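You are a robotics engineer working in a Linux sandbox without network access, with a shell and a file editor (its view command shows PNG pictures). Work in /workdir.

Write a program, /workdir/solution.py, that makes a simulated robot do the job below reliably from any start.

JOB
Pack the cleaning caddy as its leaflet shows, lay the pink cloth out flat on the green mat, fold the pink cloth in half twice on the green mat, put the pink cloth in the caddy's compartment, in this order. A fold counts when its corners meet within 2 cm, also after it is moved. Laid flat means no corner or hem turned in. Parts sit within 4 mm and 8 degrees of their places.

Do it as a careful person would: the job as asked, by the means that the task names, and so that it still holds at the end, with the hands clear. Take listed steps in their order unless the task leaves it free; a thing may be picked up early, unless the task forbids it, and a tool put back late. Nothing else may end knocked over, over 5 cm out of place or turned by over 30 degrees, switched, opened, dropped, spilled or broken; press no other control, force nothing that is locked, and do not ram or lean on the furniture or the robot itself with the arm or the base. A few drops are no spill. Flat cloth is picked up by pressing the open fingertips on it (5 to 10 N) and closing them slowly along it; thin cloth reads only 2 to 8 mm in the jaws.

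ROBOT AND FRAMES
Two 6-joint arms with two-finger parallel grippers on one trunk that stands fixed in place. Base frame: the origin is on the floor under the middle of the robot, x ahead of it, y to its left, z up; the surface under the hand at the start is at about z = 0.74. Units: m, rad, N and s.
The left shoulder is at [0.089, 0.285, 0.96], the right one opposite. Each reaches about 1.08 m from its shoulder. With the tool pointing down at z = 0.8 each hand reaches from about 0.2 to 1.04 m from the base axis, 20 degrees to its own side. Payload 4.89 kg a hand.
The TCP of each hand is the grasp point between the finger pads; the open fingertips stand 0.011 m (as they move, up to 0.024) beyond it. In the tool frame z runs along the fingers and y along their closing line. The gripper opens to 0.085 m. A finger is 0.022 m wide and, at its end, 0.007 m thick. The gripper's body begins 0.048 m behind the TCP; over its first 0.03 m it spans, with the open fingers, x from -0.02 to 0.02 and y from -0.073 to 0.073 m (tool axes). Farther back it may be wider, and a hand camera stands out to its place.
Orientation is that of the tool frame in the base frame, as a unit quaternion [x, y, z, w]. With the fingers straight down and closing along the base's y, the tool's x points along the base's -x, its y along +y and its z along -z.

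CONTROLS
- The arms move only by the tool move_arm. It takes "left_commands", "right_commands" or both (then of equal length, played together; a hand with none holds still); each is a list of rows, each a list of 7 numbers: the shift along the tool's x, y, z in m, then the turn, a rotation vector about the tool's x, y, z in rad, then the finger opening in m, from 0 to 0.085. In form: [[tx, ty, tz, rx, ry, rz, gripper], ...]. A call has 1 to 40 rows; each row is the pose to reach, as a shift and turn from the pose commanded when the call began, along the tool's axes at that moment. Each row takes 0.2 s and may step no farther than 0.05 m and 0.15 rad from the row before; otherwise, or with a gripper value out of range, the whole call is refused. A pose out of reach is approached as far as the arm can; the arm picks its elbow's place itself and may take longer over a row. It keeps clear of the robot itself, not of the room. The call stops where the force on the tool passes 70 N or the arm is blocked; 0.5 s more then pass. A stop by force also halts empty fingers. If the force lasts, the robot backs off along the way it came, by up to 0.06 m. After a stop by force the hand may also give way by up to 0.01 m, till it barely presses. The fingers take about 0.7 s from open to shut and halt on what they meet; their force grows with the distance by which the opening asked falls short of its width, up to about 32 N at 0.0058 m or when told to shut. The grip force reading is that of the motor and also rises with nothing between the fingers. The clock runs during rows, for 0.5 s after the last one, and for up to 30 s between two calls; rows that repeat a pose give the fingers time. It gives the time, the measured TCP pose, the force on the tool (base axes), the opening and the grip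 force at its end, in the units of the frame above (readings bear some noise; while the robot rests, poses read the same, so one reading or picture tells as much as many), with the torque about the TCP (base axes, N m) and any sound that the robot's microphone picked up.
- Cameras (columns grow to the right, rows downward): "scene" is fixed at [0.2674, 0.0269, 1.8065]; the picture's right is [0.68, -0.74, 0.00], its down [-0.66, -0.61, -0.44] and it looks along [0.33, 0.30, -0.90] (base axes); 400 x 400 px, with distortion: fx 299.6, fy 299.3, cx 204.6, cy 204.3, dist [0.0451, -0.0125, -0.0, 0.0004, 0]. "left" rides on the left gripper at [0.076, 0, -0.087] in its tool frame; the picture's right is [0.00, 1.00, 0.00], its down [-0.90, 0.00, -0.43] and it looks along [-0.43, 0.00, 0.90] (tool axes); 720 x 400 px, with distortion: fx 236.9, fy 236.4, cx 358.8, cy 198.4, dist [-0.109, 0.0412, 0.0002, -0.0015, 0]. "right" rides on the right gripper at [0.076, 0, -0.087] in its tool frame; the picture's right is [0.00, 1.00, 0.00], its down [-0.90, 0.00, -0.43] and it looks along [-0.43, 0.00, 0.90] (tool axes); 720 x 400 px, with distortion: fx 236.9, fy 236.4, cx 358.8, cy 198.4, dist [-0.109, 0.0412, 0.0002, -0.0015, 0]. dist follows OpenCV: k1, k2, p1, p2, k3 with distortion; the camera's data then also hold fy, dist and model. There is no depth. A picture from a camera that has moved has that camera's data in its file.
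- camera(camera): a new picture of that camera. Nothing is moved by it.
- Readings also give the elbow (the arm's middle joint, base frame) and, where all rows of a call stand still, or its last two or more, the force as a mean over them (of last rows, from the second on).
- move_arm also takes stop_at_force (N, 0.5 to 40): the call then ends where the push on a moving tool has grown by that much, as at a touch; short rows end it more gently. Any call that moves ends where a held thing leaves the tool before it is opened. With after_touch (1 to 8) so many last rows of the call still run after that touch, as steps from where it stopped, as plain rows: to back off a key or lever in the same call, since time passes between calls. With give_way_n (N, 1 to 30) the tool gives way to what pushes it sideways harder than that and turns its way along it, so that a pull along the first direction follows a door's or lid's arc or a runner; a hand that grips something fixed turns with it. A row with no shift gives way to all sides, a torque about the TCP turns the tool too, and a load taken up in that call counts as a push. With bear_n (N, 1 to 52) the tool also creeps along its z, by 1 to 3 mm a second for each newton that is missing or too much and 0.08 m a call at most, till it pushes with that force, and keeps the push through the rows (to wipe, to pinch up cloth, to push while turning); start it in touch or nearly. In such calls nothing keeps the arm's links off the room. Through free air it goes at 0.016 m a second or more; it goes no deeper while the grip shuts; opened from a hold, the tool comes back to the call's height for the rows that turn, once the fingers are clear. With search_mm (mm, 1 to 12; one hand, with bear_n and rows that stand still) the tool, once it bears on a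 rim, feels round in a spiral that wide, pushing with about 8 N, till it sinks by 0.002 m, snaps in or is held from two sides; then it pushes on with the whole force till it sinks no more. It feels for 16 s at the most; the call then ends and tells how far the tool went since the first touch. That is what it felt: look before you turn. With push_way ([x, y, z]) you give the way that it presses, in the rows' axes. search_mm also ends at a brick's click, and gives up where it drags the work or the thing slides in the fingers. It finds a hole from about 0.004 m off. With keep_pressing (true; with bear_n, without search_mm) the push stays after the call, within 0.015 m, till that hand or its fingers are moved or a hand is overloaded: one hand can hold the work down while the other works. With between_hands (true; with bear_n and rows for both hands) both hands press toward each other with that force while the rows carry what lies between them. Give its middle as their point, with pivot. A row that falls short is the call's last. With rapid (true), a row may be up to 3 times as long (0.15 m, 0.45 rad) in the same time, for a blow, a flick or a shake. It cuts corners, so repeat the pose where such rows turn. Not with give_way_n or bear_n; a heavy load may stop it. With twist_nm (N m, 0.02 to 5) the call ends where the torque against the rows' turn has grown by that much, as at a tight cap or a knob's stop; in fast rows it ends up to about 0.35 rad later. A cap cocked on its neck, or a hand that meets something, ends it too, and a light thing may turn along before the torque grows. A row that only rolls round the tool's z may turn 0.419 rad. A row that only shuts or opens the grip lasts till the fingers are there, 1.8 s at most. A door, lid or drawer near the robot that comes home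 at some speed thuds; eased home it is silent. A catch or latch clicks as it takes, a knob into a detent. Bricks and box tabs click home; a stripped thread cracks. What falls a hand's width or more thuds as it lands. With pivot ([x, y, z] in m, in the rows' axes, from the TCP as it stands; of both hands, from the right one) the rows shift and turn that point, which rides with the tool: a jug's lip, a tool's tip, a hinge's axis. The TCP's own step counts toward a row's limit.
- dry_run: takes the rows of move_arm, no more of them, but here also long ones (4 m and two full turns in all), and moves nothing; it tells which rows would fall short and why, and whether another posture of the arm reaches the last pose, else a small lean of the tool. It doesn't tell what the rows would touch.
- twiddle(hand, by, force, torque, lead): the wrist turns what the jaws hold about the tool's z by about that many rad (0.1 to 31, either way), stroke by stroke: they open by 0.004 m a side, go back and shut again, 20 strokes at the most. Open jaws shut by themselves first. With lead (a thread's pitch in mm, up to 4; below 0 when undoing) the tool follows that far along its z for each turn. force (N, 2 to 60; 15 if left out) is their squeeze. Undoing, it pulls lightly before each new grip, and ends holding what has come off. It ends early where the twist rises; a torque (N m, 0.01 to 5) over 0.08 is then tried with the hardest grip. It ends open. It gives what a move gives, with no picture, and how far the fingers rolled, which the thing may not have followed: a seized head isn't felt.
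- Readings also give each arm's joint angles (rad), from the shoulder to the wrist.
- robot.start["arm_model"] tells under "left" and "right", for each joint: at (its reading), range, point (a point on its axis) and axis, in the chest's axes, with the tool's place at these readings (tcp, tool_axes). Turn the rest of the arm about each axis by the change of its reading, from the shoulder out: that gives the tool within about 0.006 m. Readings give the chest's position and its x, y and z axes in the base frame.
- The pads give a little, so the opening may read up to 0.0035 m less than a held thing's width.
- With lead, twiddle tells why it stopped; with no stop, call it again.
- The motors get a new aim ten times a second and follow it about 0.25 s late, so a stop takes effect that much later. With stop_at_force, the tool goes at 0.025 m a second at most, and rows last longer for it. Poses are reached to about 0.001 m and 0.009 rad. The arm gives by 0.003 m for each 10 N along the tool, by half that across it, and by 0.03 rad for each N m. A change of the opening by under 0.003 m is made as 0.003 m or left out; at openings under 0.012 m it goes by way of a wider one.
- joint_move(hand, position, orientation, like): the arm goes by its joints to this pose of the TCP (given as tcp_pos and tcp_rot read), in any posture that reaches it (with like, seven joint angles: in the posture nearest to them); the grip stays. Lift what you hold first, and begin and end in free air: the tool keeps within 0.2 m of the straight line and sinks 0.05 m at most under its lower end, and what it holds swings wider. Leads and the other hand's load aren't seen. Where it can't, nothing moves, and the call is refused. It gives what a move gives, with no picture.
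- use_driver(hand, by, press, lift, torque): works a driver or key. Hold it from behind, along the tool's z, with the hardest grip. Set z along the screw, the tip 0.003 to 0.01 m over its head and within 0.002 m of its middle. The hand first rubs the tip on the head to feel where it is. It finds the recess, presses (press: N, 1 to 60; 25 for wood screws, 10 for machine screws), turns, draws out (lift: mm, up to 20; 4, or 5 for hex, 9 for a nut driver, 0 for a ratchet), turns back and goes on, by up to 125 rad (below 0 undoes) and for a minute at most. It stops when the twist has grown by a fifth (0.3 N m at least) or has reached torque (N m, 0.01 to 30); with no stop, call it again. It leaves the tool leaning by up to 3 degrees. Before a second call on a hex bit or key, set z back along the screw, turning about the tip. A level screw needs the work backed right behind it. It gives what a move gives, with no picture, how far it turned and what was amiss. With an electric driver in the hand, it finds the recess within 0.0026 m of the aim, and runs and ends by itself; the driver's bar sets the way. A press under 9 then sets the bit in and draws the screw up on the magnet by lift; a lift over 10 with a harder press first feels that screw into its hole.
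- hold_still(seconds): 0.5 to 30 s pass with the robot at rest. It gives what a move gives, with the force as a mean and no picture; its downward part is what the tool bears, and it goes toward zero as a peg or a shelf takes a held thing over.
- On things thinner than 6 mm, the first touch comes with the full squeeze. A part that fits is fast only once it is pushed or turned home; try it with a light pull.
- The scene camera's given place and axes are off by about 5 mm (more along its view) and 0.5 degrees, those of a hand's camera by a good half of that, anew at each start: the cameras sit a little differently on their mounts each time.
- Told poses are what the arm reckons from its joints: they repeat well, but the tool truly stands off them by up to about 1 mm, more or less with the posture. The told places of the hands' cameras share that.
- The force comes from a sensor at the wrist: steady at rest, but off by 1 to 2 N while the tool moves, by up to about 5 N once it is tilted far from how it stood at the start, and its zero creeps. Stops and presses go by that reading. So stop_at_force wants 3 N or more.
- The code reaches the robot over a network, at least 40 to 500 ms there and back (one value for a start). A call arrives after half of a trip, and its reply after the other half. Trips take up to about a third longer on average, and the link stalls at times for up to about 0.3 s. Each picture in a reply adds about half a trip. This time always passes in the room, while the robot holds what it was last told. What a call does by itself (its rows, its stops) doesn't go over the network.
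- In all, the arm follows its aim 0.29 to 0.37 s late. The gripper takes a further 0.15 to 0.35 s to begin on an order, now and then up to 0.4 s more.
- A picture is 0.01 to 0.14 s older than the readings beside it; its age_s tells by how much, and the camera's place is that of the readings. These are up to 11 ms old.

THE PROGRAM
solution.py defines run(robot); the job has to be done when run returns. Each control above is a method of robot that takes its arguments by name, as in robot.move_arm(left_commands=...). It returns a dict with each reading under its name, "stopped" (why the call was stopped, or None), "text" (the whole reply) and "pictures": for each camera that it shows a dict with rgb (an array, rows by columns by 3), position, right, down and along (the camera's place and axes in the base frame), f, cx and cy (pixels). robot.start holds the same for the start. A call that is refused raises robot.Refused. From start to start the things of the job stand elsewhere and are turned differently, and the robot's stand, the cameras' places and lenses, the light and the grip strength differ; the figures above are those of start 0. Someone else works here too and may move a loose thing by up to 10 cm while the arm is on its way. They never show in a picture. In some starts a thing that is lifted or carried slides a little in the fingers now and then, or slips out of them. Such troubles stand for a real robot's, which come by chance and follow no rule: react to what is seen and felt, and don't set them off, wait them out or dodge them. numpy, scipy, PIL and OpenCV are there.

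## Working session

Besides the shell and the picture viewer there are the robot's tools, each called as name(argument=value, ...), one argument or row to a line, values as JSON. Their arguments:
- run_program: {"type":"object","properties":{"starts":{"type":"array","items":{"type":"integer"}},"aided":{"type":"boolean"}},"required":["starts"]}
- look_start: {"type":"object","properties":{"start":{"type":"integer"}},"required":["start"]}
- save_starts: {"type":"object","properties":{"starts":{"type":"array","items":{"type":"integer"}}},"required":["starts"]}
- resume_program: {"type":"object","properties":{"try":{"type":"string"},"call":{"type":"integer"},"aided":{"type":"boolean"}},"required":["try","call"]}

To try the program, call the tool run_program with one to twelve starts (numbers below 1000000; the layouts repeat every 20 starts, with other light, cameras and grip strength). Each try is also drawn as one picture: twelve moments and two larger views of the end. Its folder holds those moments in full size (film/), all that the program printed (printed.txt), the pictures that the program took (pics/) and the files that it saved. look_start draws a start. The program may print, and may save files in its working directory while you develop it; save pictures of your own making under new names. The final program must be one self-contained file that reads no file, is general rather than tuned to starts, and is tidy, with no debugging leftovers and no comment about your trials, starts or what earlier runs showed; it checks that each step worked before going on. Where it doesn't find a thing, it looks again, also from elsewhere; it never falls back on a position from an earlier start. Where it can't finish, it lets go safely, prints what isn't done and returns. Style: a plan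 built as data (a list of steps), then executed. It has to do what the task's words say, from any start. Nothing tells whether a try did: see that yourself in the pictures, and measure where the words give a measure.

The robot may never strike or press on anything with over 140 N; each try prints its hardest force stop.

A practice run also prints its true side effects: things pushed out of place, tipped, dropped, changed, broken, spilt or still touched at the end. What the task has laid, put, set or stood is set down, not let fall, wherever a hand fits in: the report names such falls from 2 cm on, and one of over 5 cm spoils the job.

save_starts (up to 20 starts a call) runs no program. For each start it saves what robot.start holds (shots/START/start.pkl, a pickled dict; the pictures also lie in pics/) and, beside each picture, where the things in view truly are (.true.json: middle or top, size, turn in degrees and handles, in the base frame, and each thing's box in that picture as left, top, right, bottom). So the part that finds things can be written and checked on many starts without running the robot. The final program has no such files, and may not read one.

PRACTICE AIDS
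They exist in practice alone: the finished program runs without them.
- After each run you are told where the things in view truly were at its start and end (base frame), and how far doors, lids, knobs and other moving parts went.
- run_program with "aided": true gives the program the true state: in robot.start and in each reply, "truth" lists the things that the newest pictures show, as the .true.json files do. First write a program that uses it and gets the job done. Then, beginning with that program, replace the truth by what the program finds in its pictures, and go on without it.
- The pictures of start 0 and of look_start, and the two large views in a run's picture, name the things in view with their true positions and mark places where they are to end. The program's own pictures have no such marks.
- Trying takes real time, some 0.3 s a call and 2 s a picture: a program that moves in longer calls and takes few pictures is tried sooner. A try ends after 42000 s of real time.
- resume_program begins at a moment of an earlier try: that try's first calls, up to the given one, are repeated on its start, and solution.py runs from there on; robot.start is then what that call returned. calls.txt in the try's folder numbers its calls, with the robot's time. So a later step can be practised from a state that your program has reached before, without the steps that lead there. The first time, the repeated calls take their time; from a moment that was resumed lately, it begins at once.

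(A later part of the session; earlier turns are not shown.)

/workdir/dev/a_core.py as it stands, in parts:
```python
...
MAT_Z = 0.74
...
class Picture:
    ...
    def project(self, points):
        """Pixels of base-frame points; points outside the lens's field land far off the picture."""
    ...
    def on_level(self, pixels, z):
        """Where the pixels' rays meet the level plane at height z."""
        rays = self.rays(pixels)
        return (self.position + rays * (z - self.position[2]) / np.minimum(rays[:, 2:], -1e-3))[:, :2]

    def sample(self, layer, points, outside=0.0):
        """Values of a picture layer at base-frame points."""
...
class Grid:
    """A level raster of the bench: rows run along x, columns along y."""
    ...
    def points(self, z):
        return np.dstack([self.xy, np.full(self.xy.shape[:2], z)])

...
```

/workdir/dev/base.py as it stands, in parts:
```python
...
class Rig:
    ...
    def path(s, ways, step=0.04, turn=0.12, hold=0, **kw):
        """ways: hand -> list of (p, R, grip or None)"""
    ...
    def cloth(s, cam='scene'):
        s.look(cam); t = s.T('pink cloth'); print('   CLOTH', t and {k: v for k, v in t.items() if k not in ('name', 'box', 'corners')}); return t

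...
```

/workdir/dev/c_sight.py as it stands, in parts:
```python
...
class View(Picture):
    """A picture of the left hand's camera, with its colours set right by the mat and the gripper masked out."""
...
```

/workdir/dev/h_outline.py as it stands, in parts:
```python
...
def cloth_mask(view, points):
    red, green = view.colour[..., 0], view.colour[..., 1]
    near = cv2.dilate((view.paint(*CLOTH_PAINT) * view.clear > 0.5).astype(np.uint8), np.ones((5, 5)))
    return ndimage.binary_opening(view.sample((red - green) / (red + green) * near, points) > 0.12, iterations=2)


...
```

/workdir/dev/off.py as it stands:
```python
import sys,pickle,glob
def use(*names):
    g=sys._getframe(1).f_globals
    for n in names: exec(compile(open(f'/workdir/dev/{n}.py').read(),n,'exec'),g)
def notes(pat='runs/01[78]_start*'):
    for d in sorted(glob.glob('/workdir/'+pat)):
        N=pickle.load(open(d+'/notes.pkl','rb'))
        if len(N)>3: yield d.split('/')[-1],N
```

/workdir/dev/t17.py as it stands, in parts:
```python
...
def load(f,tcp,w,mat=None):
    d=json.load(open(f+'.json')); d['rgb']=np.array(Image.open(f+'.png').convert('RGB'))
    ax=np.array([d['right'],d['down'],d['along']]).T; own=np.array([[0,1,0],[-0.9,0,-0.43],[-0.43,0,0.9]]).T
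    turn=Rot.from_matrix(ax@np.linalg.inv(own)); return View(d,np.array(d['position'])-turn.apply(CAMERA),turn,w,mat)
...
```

```bash
cd /workdir; cat dev/g_pack.py dev/j_fold.py dev/z_debug.py dev/r2.py dev/r2b.py dev/brief.sh dev/zoom.py dev/snaps.py dev/mk.sh
```

```text
# ---------------------------------------------------------------- packing

Grasp = namedtuple('Grasp', 'position turn well_turn opening rise')
YAWS = np.radians(np.arange(-150, 151, 10))


def choose_grasp(bench, item):
    """The grip on the standing item, and the hand's turn at its well, that leave the most room at both places."""
    foot, opening = bench.room.things[item.name].foot, 2 * item.radius + 0.014
    best = (-np.inf, None)
    for grip, pitch in itertools.product(item.grips, (0, -0.2, -0.35, -0.5, -0.65, -0.8, 0.2, 0.35, 0.5)):
        turns = Rot.concatenate([down(yaw, pitch) for yaw in YAWS])
        hold = grip * UP - turns.apply(UP) * (tip_reach(2 * item.radius) - 0.02)
        gaps = []
        for base, width in ((foot, opening), (bench.seat_of(item).foot, opening - 0.006)):
            low, high = [room_for(bench.rig, bench.room, 'left', base + hold + rise * UP, turns, width, skip=[item.name])
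                         for rise in (0, 0.14)]
            gaps.append(np.minimum(np.minimum(low, high), 0.012))
        least = np.minimum(gaps[0][:, None], gaps[1])
        score = (least + 0.3 * (gaps[0][:, None] + gaps[1]) - 0.0006 * np.abs(YAWS[:, None] - YAWS)
                 - 0.0001 * np.abs(YAWS) - 0.003 * abs(pitch))
        i, j = np.unravel_index(np.argmax(score), score.shape)
        if score[i, j] > best[0] and least[i, j] > -0.01:
            best = score[i, j], Grasp(foot + hold[i], turns[int(i)], turns[int(j)], opening, (item.height - grip + 0.05) * UP)
        if best[0] > 0.0185:
            break
    if best[1] is None:
        raise Trouble('no room to grip the %s' % item.name)
    return best[1]


def approach(bench, item):
    """Brings the open fingers round the item, following it if it has been moved, and returns the grasp."""
    rig, things = bench.rig, bench.room.things
    for _ in range(5):
        if item.name not in things and bench.find_items([item.name]):
            raise Trouble('the %s is not to be seen' % item.name)
        grasp, planned = choose_grasp(bench, item), things[item.name].foot
        travel(rig, bench.room, 'left', grasp.position + grasp.rise, grasp.turn, grasp.opening)
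        if item.name not in bench.note_items(bench.look()):
            del things[item.name]
            continue
        shift = things[item.name].foot - planned
        if np.linalg.norm(shift) > 0.007:
            continue
        grasp = grasp._replace(position=grasp.position + shift)
        rig.go('left', grasp.position + grasp.rise - 0.015 * UP, grasp.turn)
        if not rig.go('left', grasp.position, grasp.turn, step=0.005, stop_at_force=8):
            view = bench.look()
            if bench.hidden(view, item.name) or Matcher(view, item, things[item.name]).agreement(things[item.name]) > 0.5:
                return grasp
        rig.go('left', grasp.position + grasp.rise, grasp.turn, step=0.025)
    raise Trouble('could not get the fingers round the %s' % item.name)


class Held:
    """An item in the left hand."""

    def __init__(self, rig, item, shape):
        self.rig, self.item, self.width = rig, item, rig.width('left')
        to_tool = rig.turn('left').inv()
        self.foot = to_tool.apply(shape.foot - rig.position('left')) * [1, 0, 1]
        heights = np.linspace(0.6 * item.radius, item.height - item.radius, 4)
        self.balls = self.foot + heights[:, None] * to_tool.apply(shape.axis), np.full(4, item.radius)

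    def foot_z(self):
        return (self.rig.position('left') + self.rig.turn('left').apply(self.foot))[2]

    def tcp_for(self, xy, z, turn):
        return at(xy, z) - turn.apply(self.foot)

    def check(self):
        if abs(self.rig.width('left') - self.width) > 0.0035:
            raise Trouble('the %s has slipped from the fingers' % self.item.name)


def push_into_well(bench, held, turn):
    """Lowers the item into its well, feeling for it where it meets the rim. Tells whether it went home."""
    rig, aim = bench.rig, bench.caddy.place(held.item.well)
    for attempt in range(4):
        rig.go('left', held.tcp_for(aim, Caddy.RIM_Z + 0.008, turn), turn, step=0.02)
        free = rig.force('left')
        if attempt == 3:
            rig.fingers(['left'], [rig.grip['left']] * 3, bear_n=12, search_mm=9, push_way=turn.inv().apply(-UP).tolist())
        else:
            rig.go('left', held.tcp_for(aim, Caddy.FLOOR_Z - 0.003, turn), turn, step=0.004, stop_at_force=8)
        if held.foot_z() > Caddy.FLOOR_Z + 0.003:
            rig.go('left', rig.position('left') - 0.003 * UP, rest=2)
            if (rig.force('left') - free)[2] < 3:
                rig.go('left', rig.position('left') - (held.foot_z() - Caddy.FLOOR_Z + 0.003) * UP, step=0.004, stop_at_force=10)
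        held.check()
        if held.foot_z() < Caddy.FLOOR_Z + 0.01:
            return True
        aim = aim + 0.0015 * unit((rig.force('left') - free)[:2])
    return False


def pack(bench, item):
    rig, room = bench.rig, bench.room
    grasp = approach(bench, item)
    stood = room.things.pop(item.name)
    rig.fingers(['left'], [2 * item.radius - 0.007])
    if abs(rig.width('left') - 2 * item.radius + 0.002) > 0.005:
        rig.fingers(['left'], [grasp.opening])
        rig.go('left', grasp.position + grasp.rise, step=0.025)
        raise Trouble('the fingers have missed the %s' % item.name)
    held = Held(rig, item, stood)
    rig.go('left', grasp.position + 0.05 * UP, step=0.025)
    held.check()

    def hover(z):
        position = held.tcp_for(bench.caddy.place(item.well), z, grasp.well_turn)
        travel(rig, room, 'left', position, grasp.well_turn, load=held.balls)
        held.check()

    hover(MAT_Z + 0.14)
    if not bench.note_caddy(bench.look()):
        if not any(bench.note_caddy(view) for view in bench.views(bench.caddy.middle, [((-0.03, 0.0), 1.0, 0.0, 0.0)], held.balls)):
            bench.find_caddy(held.balls)
        hover(MAT_Z + 0.14)
    seated = push_into_well(bench, held, grasp.well_turn)
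    if not seated:
        rig.go('left', rig.position('left') + 0.05 * UP, step=0.025)
        travel(rig, room, 'left', grasp.position + 0.03 * UP, grasp.turn, load=held.balls)
        rig.go('left', grasp.position - 0.004 * UP, step=0.004, stop_at_force=4)
    rig.fingers(['left'], [grasp.opening - 0.006])
    rig.go('left', rig.position('left') + grasp.rise, step=0.025)
    if not seated:
        raise Trouble('the %s does not go into its well' % item.name)
    seat = bench.seat_of(item)
    agreement, shape = refit(bench.look(), item, seat, 0.002)
    log('   seated check', item.name, round(agreement, 2), ((shape.foot - seat.foot) * 1000).round(1))
    if agreement < 0.4 or np.linalg.norm(shape.foot - seat.foot) > 0.012:
        raise Trouble('the %s is not seen in its well' % item.name)
    bench.packed.add(item.name)
    room.things[item.name] = seat


# ---------------------------------------------------------------- folding and stowing

def framed(outline, toward):
    """The fitted corners, so ordered that the last two lie toward this direction, and how far the outline strays."""
    corners, stray = outline.frame()
    first = np.argmin((corners + np.roll(corners, -1, 0)) @ toward)
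    return np.roll(corners, -first, 0), stray


def check_folded(outline, toward, length, width):
    corners, stray = framed(outline, toward)
    sides = np.linalg.norm(corners - np.roll(corners, -1, 0), axis=1)
    log('   folded? sides', sides.round(4), 'stray %.4f' % stray)
    if stray > 0.02 or np.abs(sides - [width, length, width, length]).max() > 0.025:
        raise Trouble('the fold is not neat')


def drape(bench, spots, way, shift):
    """Pinches the cloth up along its middle line, so that its halves hang together, and lays them down along `way`."""
    rig = bench.rig
    if leeway(bench, pinch_ways(bench, spots)) < 0:
        raise Trouble('the middle of the cloth is out of reach')
    pinch(bench, spots)
    show(bench, 'pinched')
    stations = (0.18, 0.17, 0), (0.155, 0.14, 0), (0.095, 0.105, 0), (0, 0.014, 0.5)
    lay = {hand: laying_way(rig, hand, spot.xy + shift, way, spot.yaw, stations) for hand, spot in spots.items()}
    carry(rig, {hand: [tip_pose(rig, hand, at(spot.xy, MAT_Z + 0.17), down(spot.yaw)), lay[hand][0]] for hand, spot in spots.items()},
          step=0.03, rest=4)
    show(bench, 'hang')
    carry(rig, {hand: lay[hand][1:] for hand in spots}, step=0.025, rest=1)
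    let_go(rig, list(spots), 0.03)
    show(bench, 'folded')


def fold_once(bench):
    ahead = np.array([1.0, 0.0])
    corners, _ = framed(see_cloth(bench, bench.zone.middle, 0.4), ahead)
    way = unit(corners[2] + corners[3] - corners[0] - corners[1])
    middles = {'left': (corners[0] + corners[3]) / 2, 'right': (corners[1] + corners[2]) / 2}
    across = unit(middles['left'] - middles['right'])
    spots = {hand: Spot(middles[hand] - 0.018 * out - 0.0015 * way, out, 0, 0.04)
             for hand in HANDS for out in [SIDE[hand] * across]}
    drape(bench, spots, way, bench.zone.middle + 0.05 * way - corners.mean(0))
    bench.cloth = see_cloth(bench, bench.zone.middle - 0.015 * way, 0.26, MAT_Z + 0.005)
    check_folded(bench.cloth, ahead, CLOTH / 2, CLOTH)


def fold_again(bench):
    leftward = np.array([0.0, 1.0])
    corners, _ = framed(bench.cloth, leftward)
    way = unit(corners[2] + corners[3] - corners[0] - corners[1])
    spot = Spot(corners.mean(0) - 0.001 * way, heading(angle_of(way) - np.pi / 2), 0, 0.05)
    drape(bench, {'left': spot}, way, 0.07 * way)
    bench.cloth = see_cloth(bench, spot.xy + 0.01 * way, 0.2, MAT_Z + 0.009)
    check_folded(bench.cloth, leftward, CLOTH / 2, CLOTH / 2)


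def stow(bench):
    """Bites the folded cloth at its last fold, with the hand aslant, and lays it into the compartment."""
    rig = bench.rig
    corners, _ = framed(bench.cloth, np.array([0.0, 1.0]))
    edge, yaw, lean = (corners[2] + corners[3]) / 2 - [0, 0.002], angle_of(corners[2] - corners[3]), 0.7
    out = heading(yaw + np.pi / 2)
    turn = Rot.from_rotvec(lean * np.cross(UP, at(out, 0))) * down(yaw)

    def bite(back, opening, rise=0.0):
        lower_tip = at(edge + back * out, MAT_Z + 0.002 + 0.007 * np.sin(lean) + rise)
        return lower_tip - turn.apply([0, opening / 2, tip_reach(opening)]), turn, opening

    travel(rig, bench.room, 'left', *bite(0.02, 0.05, 0.06))
    rig.follow({'left': [bite(0.015, 0.05), bite(0.002, 0.05)]})
    rig.follow({'left': [bite(0.002 - 0.02 * t, 0.05 - 0.034 * t) for t in np.linspace(0, 1, 9)[1:]]})
    rig.fingers(['left'], [0.01, 0, 0])
    show(bench, 'bitten')
    if not holding(rig, ['left']):
        let_go(rig, ['left'])
        raise Trouble('the fingers have missed the cloth')
    carry(rig, {'left': [tip_pose(rig, 'left', at(edge - back * out, MAT_Z + rise), down(yaw)) for back, rise in ((0.05, 0.1), (0.08, 0.18))]},
          step=0.02)
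    show(bench, 'up')
    caddy = bench.caddy
    way, middle = -heading(caddy.yaw), caddy.place(Caddy.COMPARTMENT)
    upright = down(caddy.yaw + np.pi / 2)
    leaning = Rot.from_rotvec(0.4 * np.cross(UP, at(way, 0))) * upright
    lay = [tip_pose(rig, 'left', at(middle + ahead * way, Caddy.FLOOR_Z + rise), turn)
           for ahead, rise, turn in ((-0.075, 0.175, upright), (-0.075, 0.135, upright), (-0.033, 0.108, upright), (0.058, 0.017, leaning))]
    carry(rig, {'left': lay[:1]}, step=0.03, rest=4)
    show(bench, 'over')
    carry(rig, {'left': lay[1:]}, step=0.02, rest=1)
    let_go(rig, ['left'], 0.03)
    show(bench, 'stowed')
    outline = see_cloth(bench, middle, 0.27, Caddy.FLOOR_Z + 0.009)
    check_folded(outline, way, CLOTH / 2, CLOTH / 2)
    log('   in caddy', np.abs(caddy.own(outline.line) - Caddy.COMPARTMENT).max(0), outline.middle - middle)

# ---------------------------------------------------------------- debugging aids
import time, pickle
MODEL = {'left': {'at': [-0.21502, -0.09809, 0.0, 1.86785, 1.77238, 1.56957, -0.21433], 'range': [[-2.96706, 2.96706], [-1.65806, 1.95477], [0.0, 0.0], [0.03491, 2.86234], [-1.15192, 4.76475], [-2.96706, 2.96706], [-3.05433, 3.05433]], 'point': [[0.06, 0.42, 0.0], [0.0894, 0.2852, 0.0], [0.0894, 0.2852, 0.0], [0.0208, 0.4043, 0.423], [0.3962, 0.4863, 0.3455], [0.4233, 0.3622, 0.3455], [0.5213, 0.3835, 0.2458]], 'axis': [[0.0, 0.0, -1.0], [-0.2133, 0.977, 0.0], [0.0, 0.0, 0.0], [-0.2133, 0.977, 0.0], [0.2133, -0.977, 0.0], [0.977, 0.2133, 0.0029], [-0.003, 0.0006, 1.0]], 'slides': [False, False, False, False, False, False, False], 'tcp': [0.5218, 0.3834, 0.1038], 'tool_axes': [[-1.0, -0.0007, -0.003], [-0.0007, 1.0, -0.0006], [0.003, -0.0006, -1.0]]}, 'right': {'at': [0.47578, 0.366, 0.0, 1.45491, 1.82143, 1.57097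, 0.47543], 'range': [[-2.96706, 2.96706], [-1.65806, 1.95477], [0.0, 0.0], [0.03491, 2.86234], [-1.15192, 4.76475], [-2.96706, 2.96706], [-3.05433, 3.05433]], 'point': [[0.06, -0.42, 0.0], [-0.0032, -0.2973, 0.0], [-0.0032, -0.2973, 0.0], [0.192, -0.3441, 0.3968], [0.5296, -0.1702, 0.2998], [0.4715, -0.0573, 0.2998], [0.5604, -0.0115, 0.1998]], 'axis': [[0.0, 0.0, 1.0], [-0.458, 0.8889, 0.0], [0.0, 0.0, 0.0], [-0.458, 0.8889, 0.0], [0.458, -0.8889, 0.0], [-0.8889, -0.458, -0.0005], [0.0005, 0.0, -1.0]], 'slides': [False, False, False, False, False, False, False], 'tcp': [0.5605, -0.0115, 0.0578], 'tool_axes': [[-1.0, -0.0003, -0.0005], [-0.0003, 1.0, 0.0], [0.0005, 0.0, -1.0]]}}
_LOG = open('log.txt', 'w', buffering=1)
def log(*a): print(*a, file=_LOG)
class Spy:
    def __init__(s, robot):
        s._r = robot; s.start = robot.start; s.Refused = robot.Refused; s.truth = {t['name']: t for t in robot.start.get('truth') or []}; s.n = 0; s.clock = 0
        s.resumed = 'arm_model' not in s.start
        if 'left_tcp_pos' not in s.start: s.start = s.hold_still(seconds=0.5)
        s.start = dict(s.start); s.start.setdefault('arm_model', MODEL)
    def __getattr__(s, name):
        f = getattr(s._r, name)
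        def call(**kw):
            t = time.time(); r = f(**kw); s.n += 1
            for x in r.get('truth') or []: s.truth[x['name']] = x
            if 'clock' in r:
                s.clock = r['clock']
                hs = [h for h in HANDS if h + '_commands' in kw or kw.get('hand') == h] or HANDS
                log('#%d t=%.1f' % (s.n, r['clock']), *['%s%s F%s%s w%.4f' % (h[0], r[h + '_tcp_pos'], r[h + '_contact_force'], ' M%s' % r[h + '_moment'] if 'bear_n' in kw else '', r[h + '_grip_width']) for h in hs],
                      *['%s=%s' % (k, v) for k, v in kw.items() if 'commands' not in k and k != 'push_way'], ('STOP ' + r['stopped'][:150]) if r['stopped'] else '', *[l for l in r['text'].split('\n') if 'sound' in l or 'heard' in l or 'felt' in l], '(%.0fs)' % (time.time() - t))
            elif name == 'camera':
                c = [x for x in r.get('truth') or [] if x['name'] == 'pink cloth']
                log('#%d pic %s' % (s.n, kw['camera']), *(['cloth', c[0]['own_corners'], 'open', c[0]['lies_open'], 'top', c[0]['top_z']] if c and SHOW_CLOTH[0] else []))
            return r
        return call
SHOW_CLOTH = [True]
SHOT = [0]; RECORDS = []; VARIANT = 0; ROUNDS = 11; TRIAL = dict(depth=0.028, opening=0.04, press=0); RNG = np.random.default_rng()
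def truth_corners(bench):
    c = bench.rig.robot.truth.get('pink cloth')
    return (np.array(c['own_corners']), c['lies_open']) if c else (np.zeros((4, 3)), 0)
def show(bench, text):
    c, o = truth_corners(bench); d = lambda i, j: int(round(1000 * float(np.linalg.norm(c[i] - c[j]))))
    log('   TRUE', text, c.round(3).tolist(), '01', d(0, 1), '23', d(2, 3), '03', d(0, 3), '12', d(1, 2), '02', d(0, 2), '13', d(1, 3), 'open', o)
def draw(bench, marks=(), text=''):
    view = bench.view; mid = view.on_level(view.centre, MAT_Z)[0] if view.position[2] < 1.08 else bench.zone.middle
    g = Grid(mid, 0.26, 0.001)
    im = (np.clip(view.sample(view.colour, g.points(MAT_Z + 0.002)) * 1.25, 0, 1) * 255).astype(np.uint8)[:, :, ::-1].copy()
    px = lambda p: tuple(int(round(v)) for v in ((np.asarray(p)[:2] - g.low) / g.cell)[::-1])
    for i, p in enumerate(truth_corners(bench)[0]):
        cv2.circle(im, px(view.on_level(view.project(p), MAT_Z)[0]), 6, [(255, 0, 0), (0, 255, 255), (255, 255, 0), (0, 0, 0)][i], 2)
    for p in marks: cv2.drawMarker(im, px(p), (255, 255, 255), cv2.MARKER_TILTED_CROSS, 16, 2)
    im = im[::-1, ::-1].copy()
    cv2.putText(im, '%d o%.2f %s' % (bench.rig.robot.n, truth_corners(bench)[1], text), (4, 26), 0, 0.9, (0, 255, 255), 2)
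    cv2.imwrite('snap_%02d.jpg' % SHOT[0], im)
def record(bench, outline):
    SHOT[0] += 1; draw(bench); v = bench.view; rig = bench.rig
    RECORDS.append(dict(n=rig.robot.n, pic=dict(rgb=v.rgb, position=v.position, right=v.axes[:, 0], down=v.axes[:, 1], along=v.axes[:, 2], f=v.focal[0], fy=v.focal[1], cx=v.centre[0], cy=v.centre[1], dist=v.dist),
                        tcp=rig.position('left'), quat=rig.turn('left').as_quat(), width=rig.width('left'), truth=rig.robot.truth.get('pink cloth'), zone=vars(bench.zone)))
    pickle.dump(RECORDS, open('cloth.pkl', 'wb')); show(bench, 'seen %d' % SHOT[0])
def note_choice(bench, tips, beliefs, taken, score):
    draw(bench, [tips[i].xy for i in taken], 's%.2f' % score)
    RECORDS[-1].update(taken=taken, beliefs=beliefs, tips=[tuple(t) for t in tips]); c = truth_corners(bench)[0]
    log('   CHOICE', taken, round(score, 2), *['%s%d/%.2f/%dmm' % ('*' * (i in taken), np.degrees(t.angle), beliefs[i], 1000 * np.linalg.norm(c[:, :2] - t.xy, axis=1).min()) for i, t in enumerate(tips) if t.angle < 2.5 or i in taken])
def new_trial():
    TRIAL.update(depth=float(RNG.choice([0.022, 0.028])), opening=float(RNG.choice([0.028, 0.034, 0.04])), press=int(RNG.integers(2))); log('   TRIAL', TRIAL)
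def note_pinch(bench, spots, attempt):
    c = truth_corners(bench)[0]
    for h, spot in spots.items():
        d = np.linalg.norm(c - tip_of(bench.rig, h), axis=1)
        log('   PINCH', h, 'try', attempt, 'open %.3f w %.4f' % (spot.opening, bench.rig.width(h)), 'corner', d.argmin(), '%dmm' % (1000 * d.min()))
def note_hang(bench, spots):
    c = truth_corners(bench)[0]
    log('   HANG', *['%s %s' % (h[0], (1000 * np.linalg.norm(c - tip_of(bench.rig, h), axis=1)).astype(int).tolist()) for h in spots], 'drop', (1000 * (tip_of(bench.rig, list(spots)[0])[2] - c[:, 2])).astype(int).tolist())
def pic_of(v):
    return dict(rgb=v.rgb, position=v.position, right=v.axes[:, 0], down=v.axes[:, 1], along=v.axes[:, 2], f=v.focal[0], fy=v.focal[1], cx=v.centre[0], cy=v.centre[1], dist=v.dist)
def second_view(bench):
    rig = bench.rig; rig.go('left', rig.position('left') + [0, 0.17, -0.06]); v = bench.look()
    RECORDS[-1]['second'] = dict(pic=pic_of(v), tcp=rig.position('left'), quat=rig.turn('left').as_quat(), width=rig.width('left'))
def run(robot):
    global VARIANT
    robot = Spy(robot); rig = Rig(robot); SHOW_CLOTH[0] = False
    bench = Bench(rig); VARIANT = int(np.asarray(robot.start['pictures']['left']['rgb']).sum()) % 4; log('VARIANT', VARIANT)
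    survey(bench)
    for item in ITEMS:
        for k in range(3):
            try:
                log('== pack', item.name); pack(bench, item); break
            except Trouble as e:
                log('TROUBLE', e); print('TROUBLE', e)
    for step in (find_zone, lay_flat, fold_once, fold_again, stow):
        try: log('==', step.__name__); step(bench)
        except Trouble as e: log('TROUBLE', e); print('TROUBLE', step.__name__, e); break
    print('clock', robot.clock)
def run(robot):
    global VARIANT
    robot = Spy(robot); rig = Rig(robot); SHOW_CLOTH[0] = False; VARIANT = 1
    bench = Bench(rig); bench.corner = np.array([0.457, 0.677]); bench.room = Room(0.698, 0.85); bench.room.things['caddy'] = Caddy((0.711, 0.485), 0)
    for item in ITEMS: bench.room.things[item.name] = bench.seat_of(item); bench.packed.add(item.name)
    for step in (find_zone, lay_flat, fold_once, fold_again, stow):
        try: log('==', step.__name__); step(bench)
        except Trouble as e: log('TROUBLE', e); print('TROUBLE', step.__name__, e); break
    print('clock', robot.clock)
#!/bin/bash
for d in "$@"; do echo "=== $d"; sed -n '/== lay_flat/,$p' $d/log.txt | grep -E 'MOVE|PINCH|span|TROUBLE|flat\?|^== ' | sed -E 's/ +flat\? sides.*stray 0.(...) area (....).*/\n s\1 a\2/; s/ +MOVE (.{4}).*/ \1/; s/ +PINCH (.)[a-z]* try (.) open 0.0(..) w 0.0(...) corner (.) ([0-9]+)mm/ \1:w\4c\5@\6/; s/TROUBLE the cloth has slipped from the fingers/SLIP/; s/ +span 0.(...) way / sp\1 /' | tr '\n' '~' | sed 's/~~/ |/g; s/~/ /g; s/w0/w/g' | tr -s ' '; echo; done
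import sys,os; sys.path.insert(0,'/workdir/dev')
from off import *
use('a_core','b_room','c_sight','d_items','h_outline')
# usage: zoom.py cols half cell run:k,k ...
cols=int(sys.argv[1]); half=float(sys.argv[2]); cell=float(sys.argv[3]); ims=[]
for a in sys.argv[4:]:
    d,ks=a.split(':'); R=pickle.load(open(sorted(glob.glob('/workdir/runs/*'+d+'/cloth.pkl'))[-1],'rb'))
    for r in ([r for r in R if str(r['n']) in ks.split(',')] if ks[0]!='-' else R[int(ks):]):
        v=View(r['pic'],r['tcp'],Rot.from_quat(r['quat']),r['width']); o=spot_cloth(v); g=Grid(o.middle,half,cell); P=g.points(MAT_Z+0.003)
        c=v.sample(v.colour,P); m=cloth_mask(v,P); L=c[...,0]; w=ndimage.gaussian_filter(m*1.,0.03/cell); base=ndimage.gaussian_filter(L*m,0.03/cell)/np.maximum(w,1e-3)
        im=np.clip(c*1.25,0,1); e=np.clip(0.65+2.2*(L/np.maximum(base,1e-3)-1),0,1); im[m]=(e[...,None]*[1,0.75,0.85])[m]; im=(im*255).astype(np.uint8)[:,:,::-1].copy()
        px=lambda p: tuple(int(round(x)) for x in ((np.asarray(p)[:2]-g.low)/g.cell)[::-1])
        if r['truth']:
          for i,p in enumerate(r['truth']['own_corners']): cv2.circle(im,px(v.on_level(v.project(p),MAT_Z+0.003)[0]),5,[(255,0,0),(0,255,255),(255,255,0),(0,0,0)][i],2)
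        for i in r.get('taken',()): cv2.drawMarker(im,px(r['tips'][i][0]),(255,255,255),cv2.MARKER_TILTED_CROSS,14,1)
        im=im[::-1,::-1].copy(); cv2.putText(im,'%s #%d %.2f'%(d[-3:],r['n'],r['truth']['lies_open'] if r['truth'] else 0),(3,14),0,0.5,(0,255,255),1); ims.append(im[:int(2*half/cell),:int(2*half/cell)])
while len(ims)%cols: ims.append(ims[0]*0)
cv2.imwrite('/workdir/my/a.png',np.vstack([np.hstack(ims[i:i+cols]) for i in range(0,len(ims),cols)]))
import sys,glob,cv2,numpy as np
# usage: snaps.py size maxcols dir...
size=int(sys.argv[1]); mc=int(sys.argv[2]); rows=[]
for d in sys.argv[3:]:
    ims=[cv2.resize(cv2.imread(f),(size,size),interpolation=cv2.INTER_AREA) for f in sorted(glob.glob(d+'/**/snap_*.jpg',recursive=True))[1:]]
    for im in ims: cv2.putText(im,d.split('/')[-1][-8:],(4,size-6),0,0.45,(255,255,255),1)
    rows+=[ims[i:i+mc] for i in range(0,len(ims),mc)]
n=max(map(len,rows))
cv2.imwrite('/workdir/my/a.png',np.vstack([np.hstack(r+[np.zeros((size,size,3),np.uint8)]*(n-len(r))) for r in rows]))
#!/bin/bash
cd /workdir/dev; cat a_core.py b_room.py c_sight.py d_items.py f_bench.py g_pack.py "$@" > ../solution.py; python3 -m pyflakes ../solution.py 2>/dev/null || python3 -m py_compile ../solution.py
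```

```bash
cd /workdir; dev/brief.sh runs/022_start21[2-9] runs/022_start22* | cut -c1-170; python3 dev/zoom.py 4 0.2 0.001 022_start214:-4 022_start222:-4 022_start215:-4 2>&1 | tail -3
```

```text
=== runs/022_start212
== lay_flat | s041 a0.22 pick l:w17c3@29 l:w45c3@33 | s102 a0.31 shov | s089 a0.31 spre l:w64c1@23 r:w00c3@28 r:w45c3@20 sp302 1 | s039 a0.38 pick l:w31c3@24 | s114 a0.50
=== runs/022_start213
== lay_flat | s018 a0.22 pick l:w31c3@26 | s023 a0.55 shov | s022 a0.55 spre l:w28c1@27 r:w43c2@26 sp278 1 | s024 a0.80 spre l:w43c1@14 r:w31c0@28 sp248 -1 | s006 a0.82 s
=== runs/022_start214
== lay_flat flat? sides [0.176 1.022 0.702 0.28 ] stray inf area 0.239 shov flat? sides [0.174 0.004 0.306 0.27 ] stray inf area 0.268 pick l:w19c3@30 l:w57c3@34 | s101 a
=== runs/022_start215
== lay_flat | s065 a0.23 pick r:w19c3@29 r:w27c3@33 | s026 a0.35 spre l:w23c0@32 r:w27c3@25 sp252 -1 | s022 a0.80 spre l:w27c2@21 r:w87c3@27 sp249 1 | s023 a0.83 spre l:w
=== runs/022_start216
== lay_flat | s030 a0.23 shov | s015 a0.24 pick l:w108c3@27 | s093 a0.52 spre l:w32c1@26 r:w29c2@117 sp279 1 | s026 a0.57 spre l:w36c1@13 r:w36c2@20 sp229 -1 | s005 a0.82
=== runs/022_start217
== lay_flat | s043 a0.23 pick l:w23c3@28 | s030 a0.37 spre l:w35c1@19 r:w35c3@22 sp330 -1 | s020 a0.46 spre l:w32c1@23 r:w35c2@19 sp229 1 | s022 a0.82 spre l:w17c3@26 r:w
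=== runs/022_start218
== lay_flat | s028 a0.26 pick l:w23c3@25 | s068 a0.45 spre l:w23c1@12 r:w49c0@105 sp244 -1 | s016 a0.57 spre l:w35c0@26 r:w29c3@24 sp242 1 | s017 a0.92 spre l:w35c3@27 r:
=== runs/022_start219
== lay_flat | s020 a0.24 shov | s034 a0.25 pick l:w63c3@32 | s023 a0.46 spre l:w26c1@26 r:w40c2@24 sp218 -1 | s043 a0.43 spre l:w36c2@11 r:w33c3@25 sp244 -1 | s027 a0.75 
=== runs/022_start220
== lay_flat | s031 a0.23 pick l:w26c1@44 | s049 a0.37 spre l:w32c2@34 r:w32c0@28 sp353 -1 TROUBLE the hands hold opposite corners | s064 a0.28 spre l:w48c2@17 r:w32c0@16 
=== runs/022_start221
== lay_flat | s025 a0.23 pick r:w15c3@25 r:w28c3@22 | s056 a0.43 spre l:w13c1@31 r:w41c2@21 l:w41c1@31 sp216 -1 | s065 a0.40 spre l:w41c1@26 r:w36c2@5 sp214 -1 | s056 a0.
=== runs/022_start222
== lay_flat | s031 a0.24 shov | s018 a0.24 pick l:w40c3@27 | s049 a0.49 spre l:w20c1@20 r:w65c2@58 l:w27c1@14 sp232 1 | s024 a0.61 shov | s035 a0.61 spre l:w40c1@23 r:w25
=== runs/022_start228
== lay_flat | s037 a0.21 shov | s044 a0.24 pick l:w27c3@30 | s036 a0.42 spre l:w83c2@58 r:w44c3@15 sp260 -1 | s044 a0.64 spre l:w32c0@25 r:w36c3@30 sp267 1 | s020 a0.82 s
```

View /workdir/my/a.png

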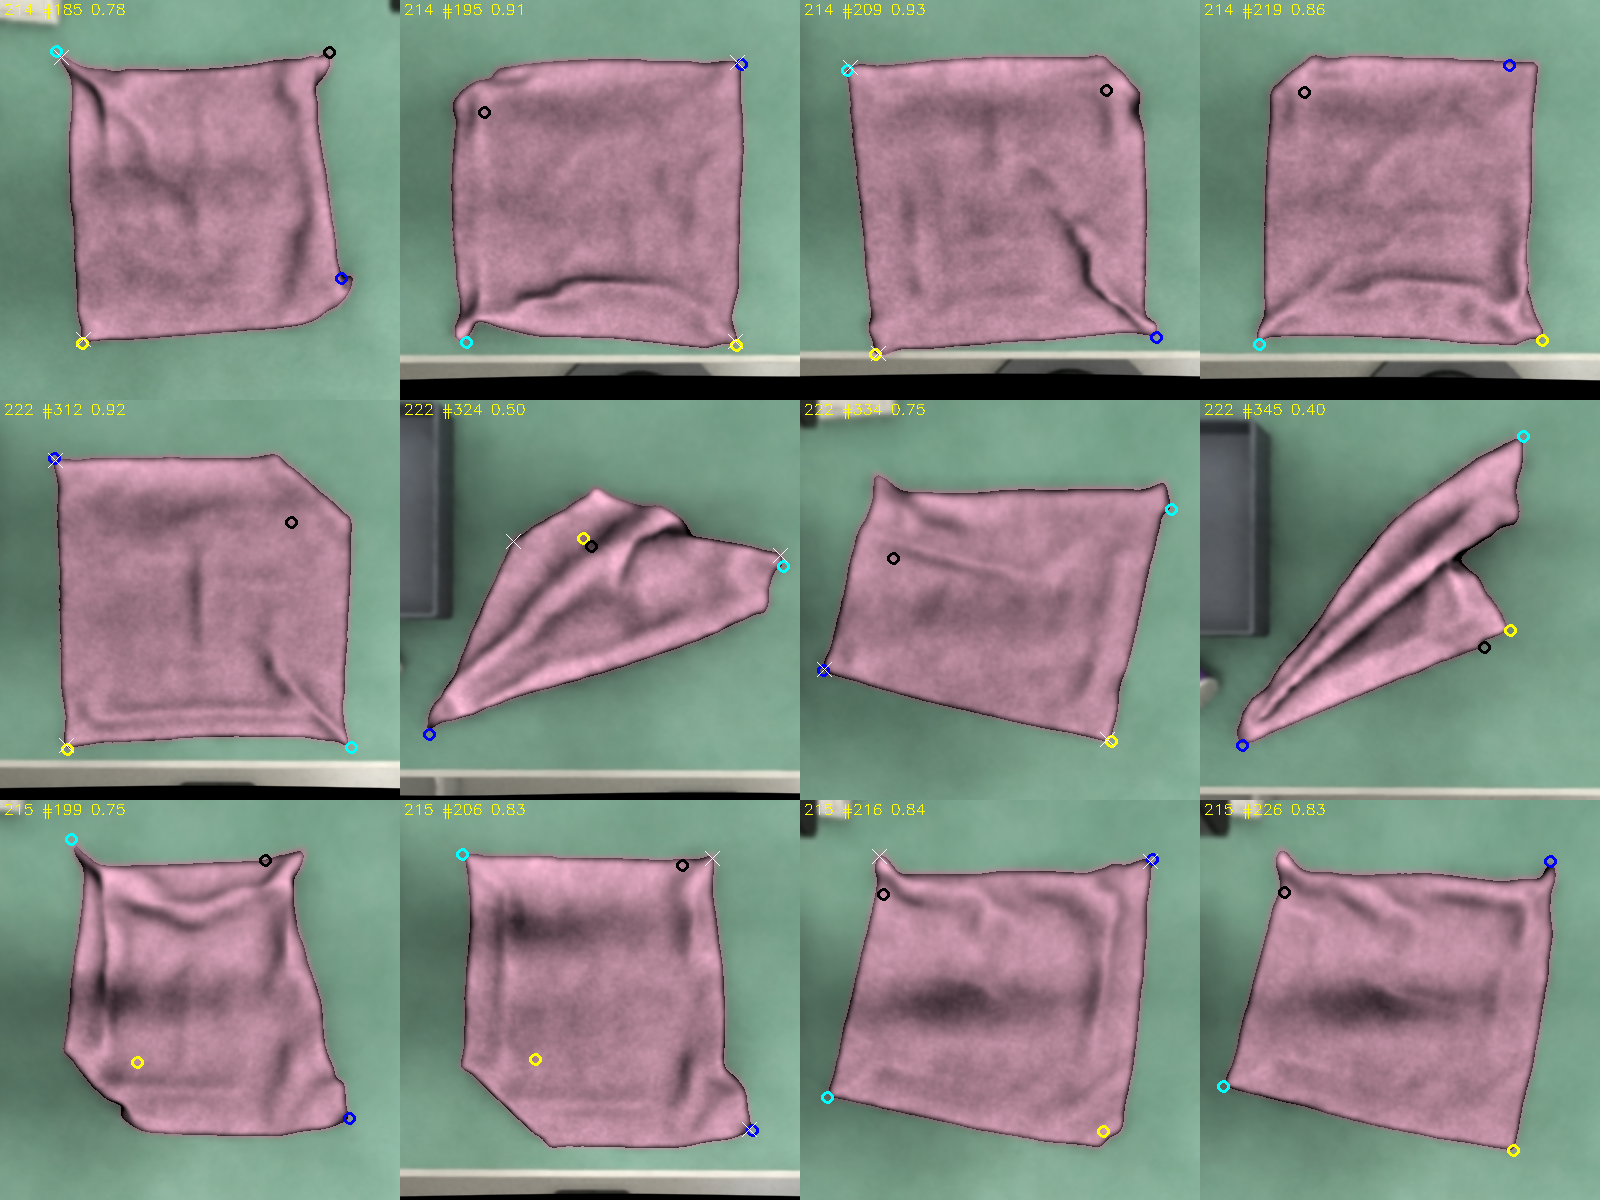

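```bash
cd /workdir; cat dev/off.py; cat > dev/t21.py <<'EOF'
import sys,os; sys.path.insert(0,'/workdir/dev')
from off import *
use('a_core','b_room','c_sight','d_items','h_outline')
rows=[]; k=int(sys.argv[1]); half=0.065; cell=0.001
for d in sys.argv[2:]:
    R=pickle.load(open(d+'/cloth.pkl','rb')); ims=[]
    for r in R[1:13]:
        v=View(r['pic'],r['tcp'],Rot.from_quat(r['quat']),r['width'])
        if not r['truth']: continue
        p=np.array(r['truth']['own_corners'][k]); q=v.on_level(v.project(p),MAT_Z+0.003)[0]; g=Grid(q,half,cell); P=g.points(MAT_Z+0.003)
        c=v.sample(v.colour,P); m=cloth_mask(v,P); L=c[...,0]; w=ndimage.gaussian_filter(m*1.,0.03/cell); base=ndimage.gaussian_filter(L*m,0.03/cell)/np.maximum(w,1e-3)
        im=np.clip(c*1.25,0,1); e=np.clip(0.65+2.2*(L/np.maximum(base,1e-3)-1),0,1); im[m]=(e[...,None]*[1,0.75,0.85])[m]; im=(im*255).astype(np.uint8)[:,:,::-1].copy()
        px=lambda p: tuple(int(round(x)) for x in ((np.asarray(p)[:2]-g.low)/g.cell)[::-1])
        cv2.circle(im,px(q),4,(0,0,0),1)
        for i in r.get('taken',()): cv2.drawMarker(im,px(r['tips'][i][0]),(255,255,255),cv2.MARKER_TILTED_CROSS,14,1)
        im=im[::-1,::-1].copy(); cv2.putText(im,'%s#%d z%d'%(d[-3:],r['n'],1000*(p[2]-0.74)),(2,10),0,0.4,(0,255,255),1); ims.append(im[:130,:130])
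    rows.append(np.hstack(ims+[ims[0]*0]*(12-len(ims))))
cv2.imwrite('/workdir/my/a.png',np.vstack(rows))
EOF
python3 dev/t21.py 3 runs/022_start2*
```

```text
import sys,pickle,glob
def use(*names):
    g=sys._getframe(1).f_globals
    for n in names: exec(compile(open(f'/workdir/dev/{n}.py').read(),n,'exec'),g)
def notes(pat='runs/01[78]_start*'):
    for d in sorted(glob.glob('/workdir/'+pat)):
        N=pickle.load(open(d+'/notes.pkl','rb'))
        if len(N)>3: yield d.split('/')[-1],N
```

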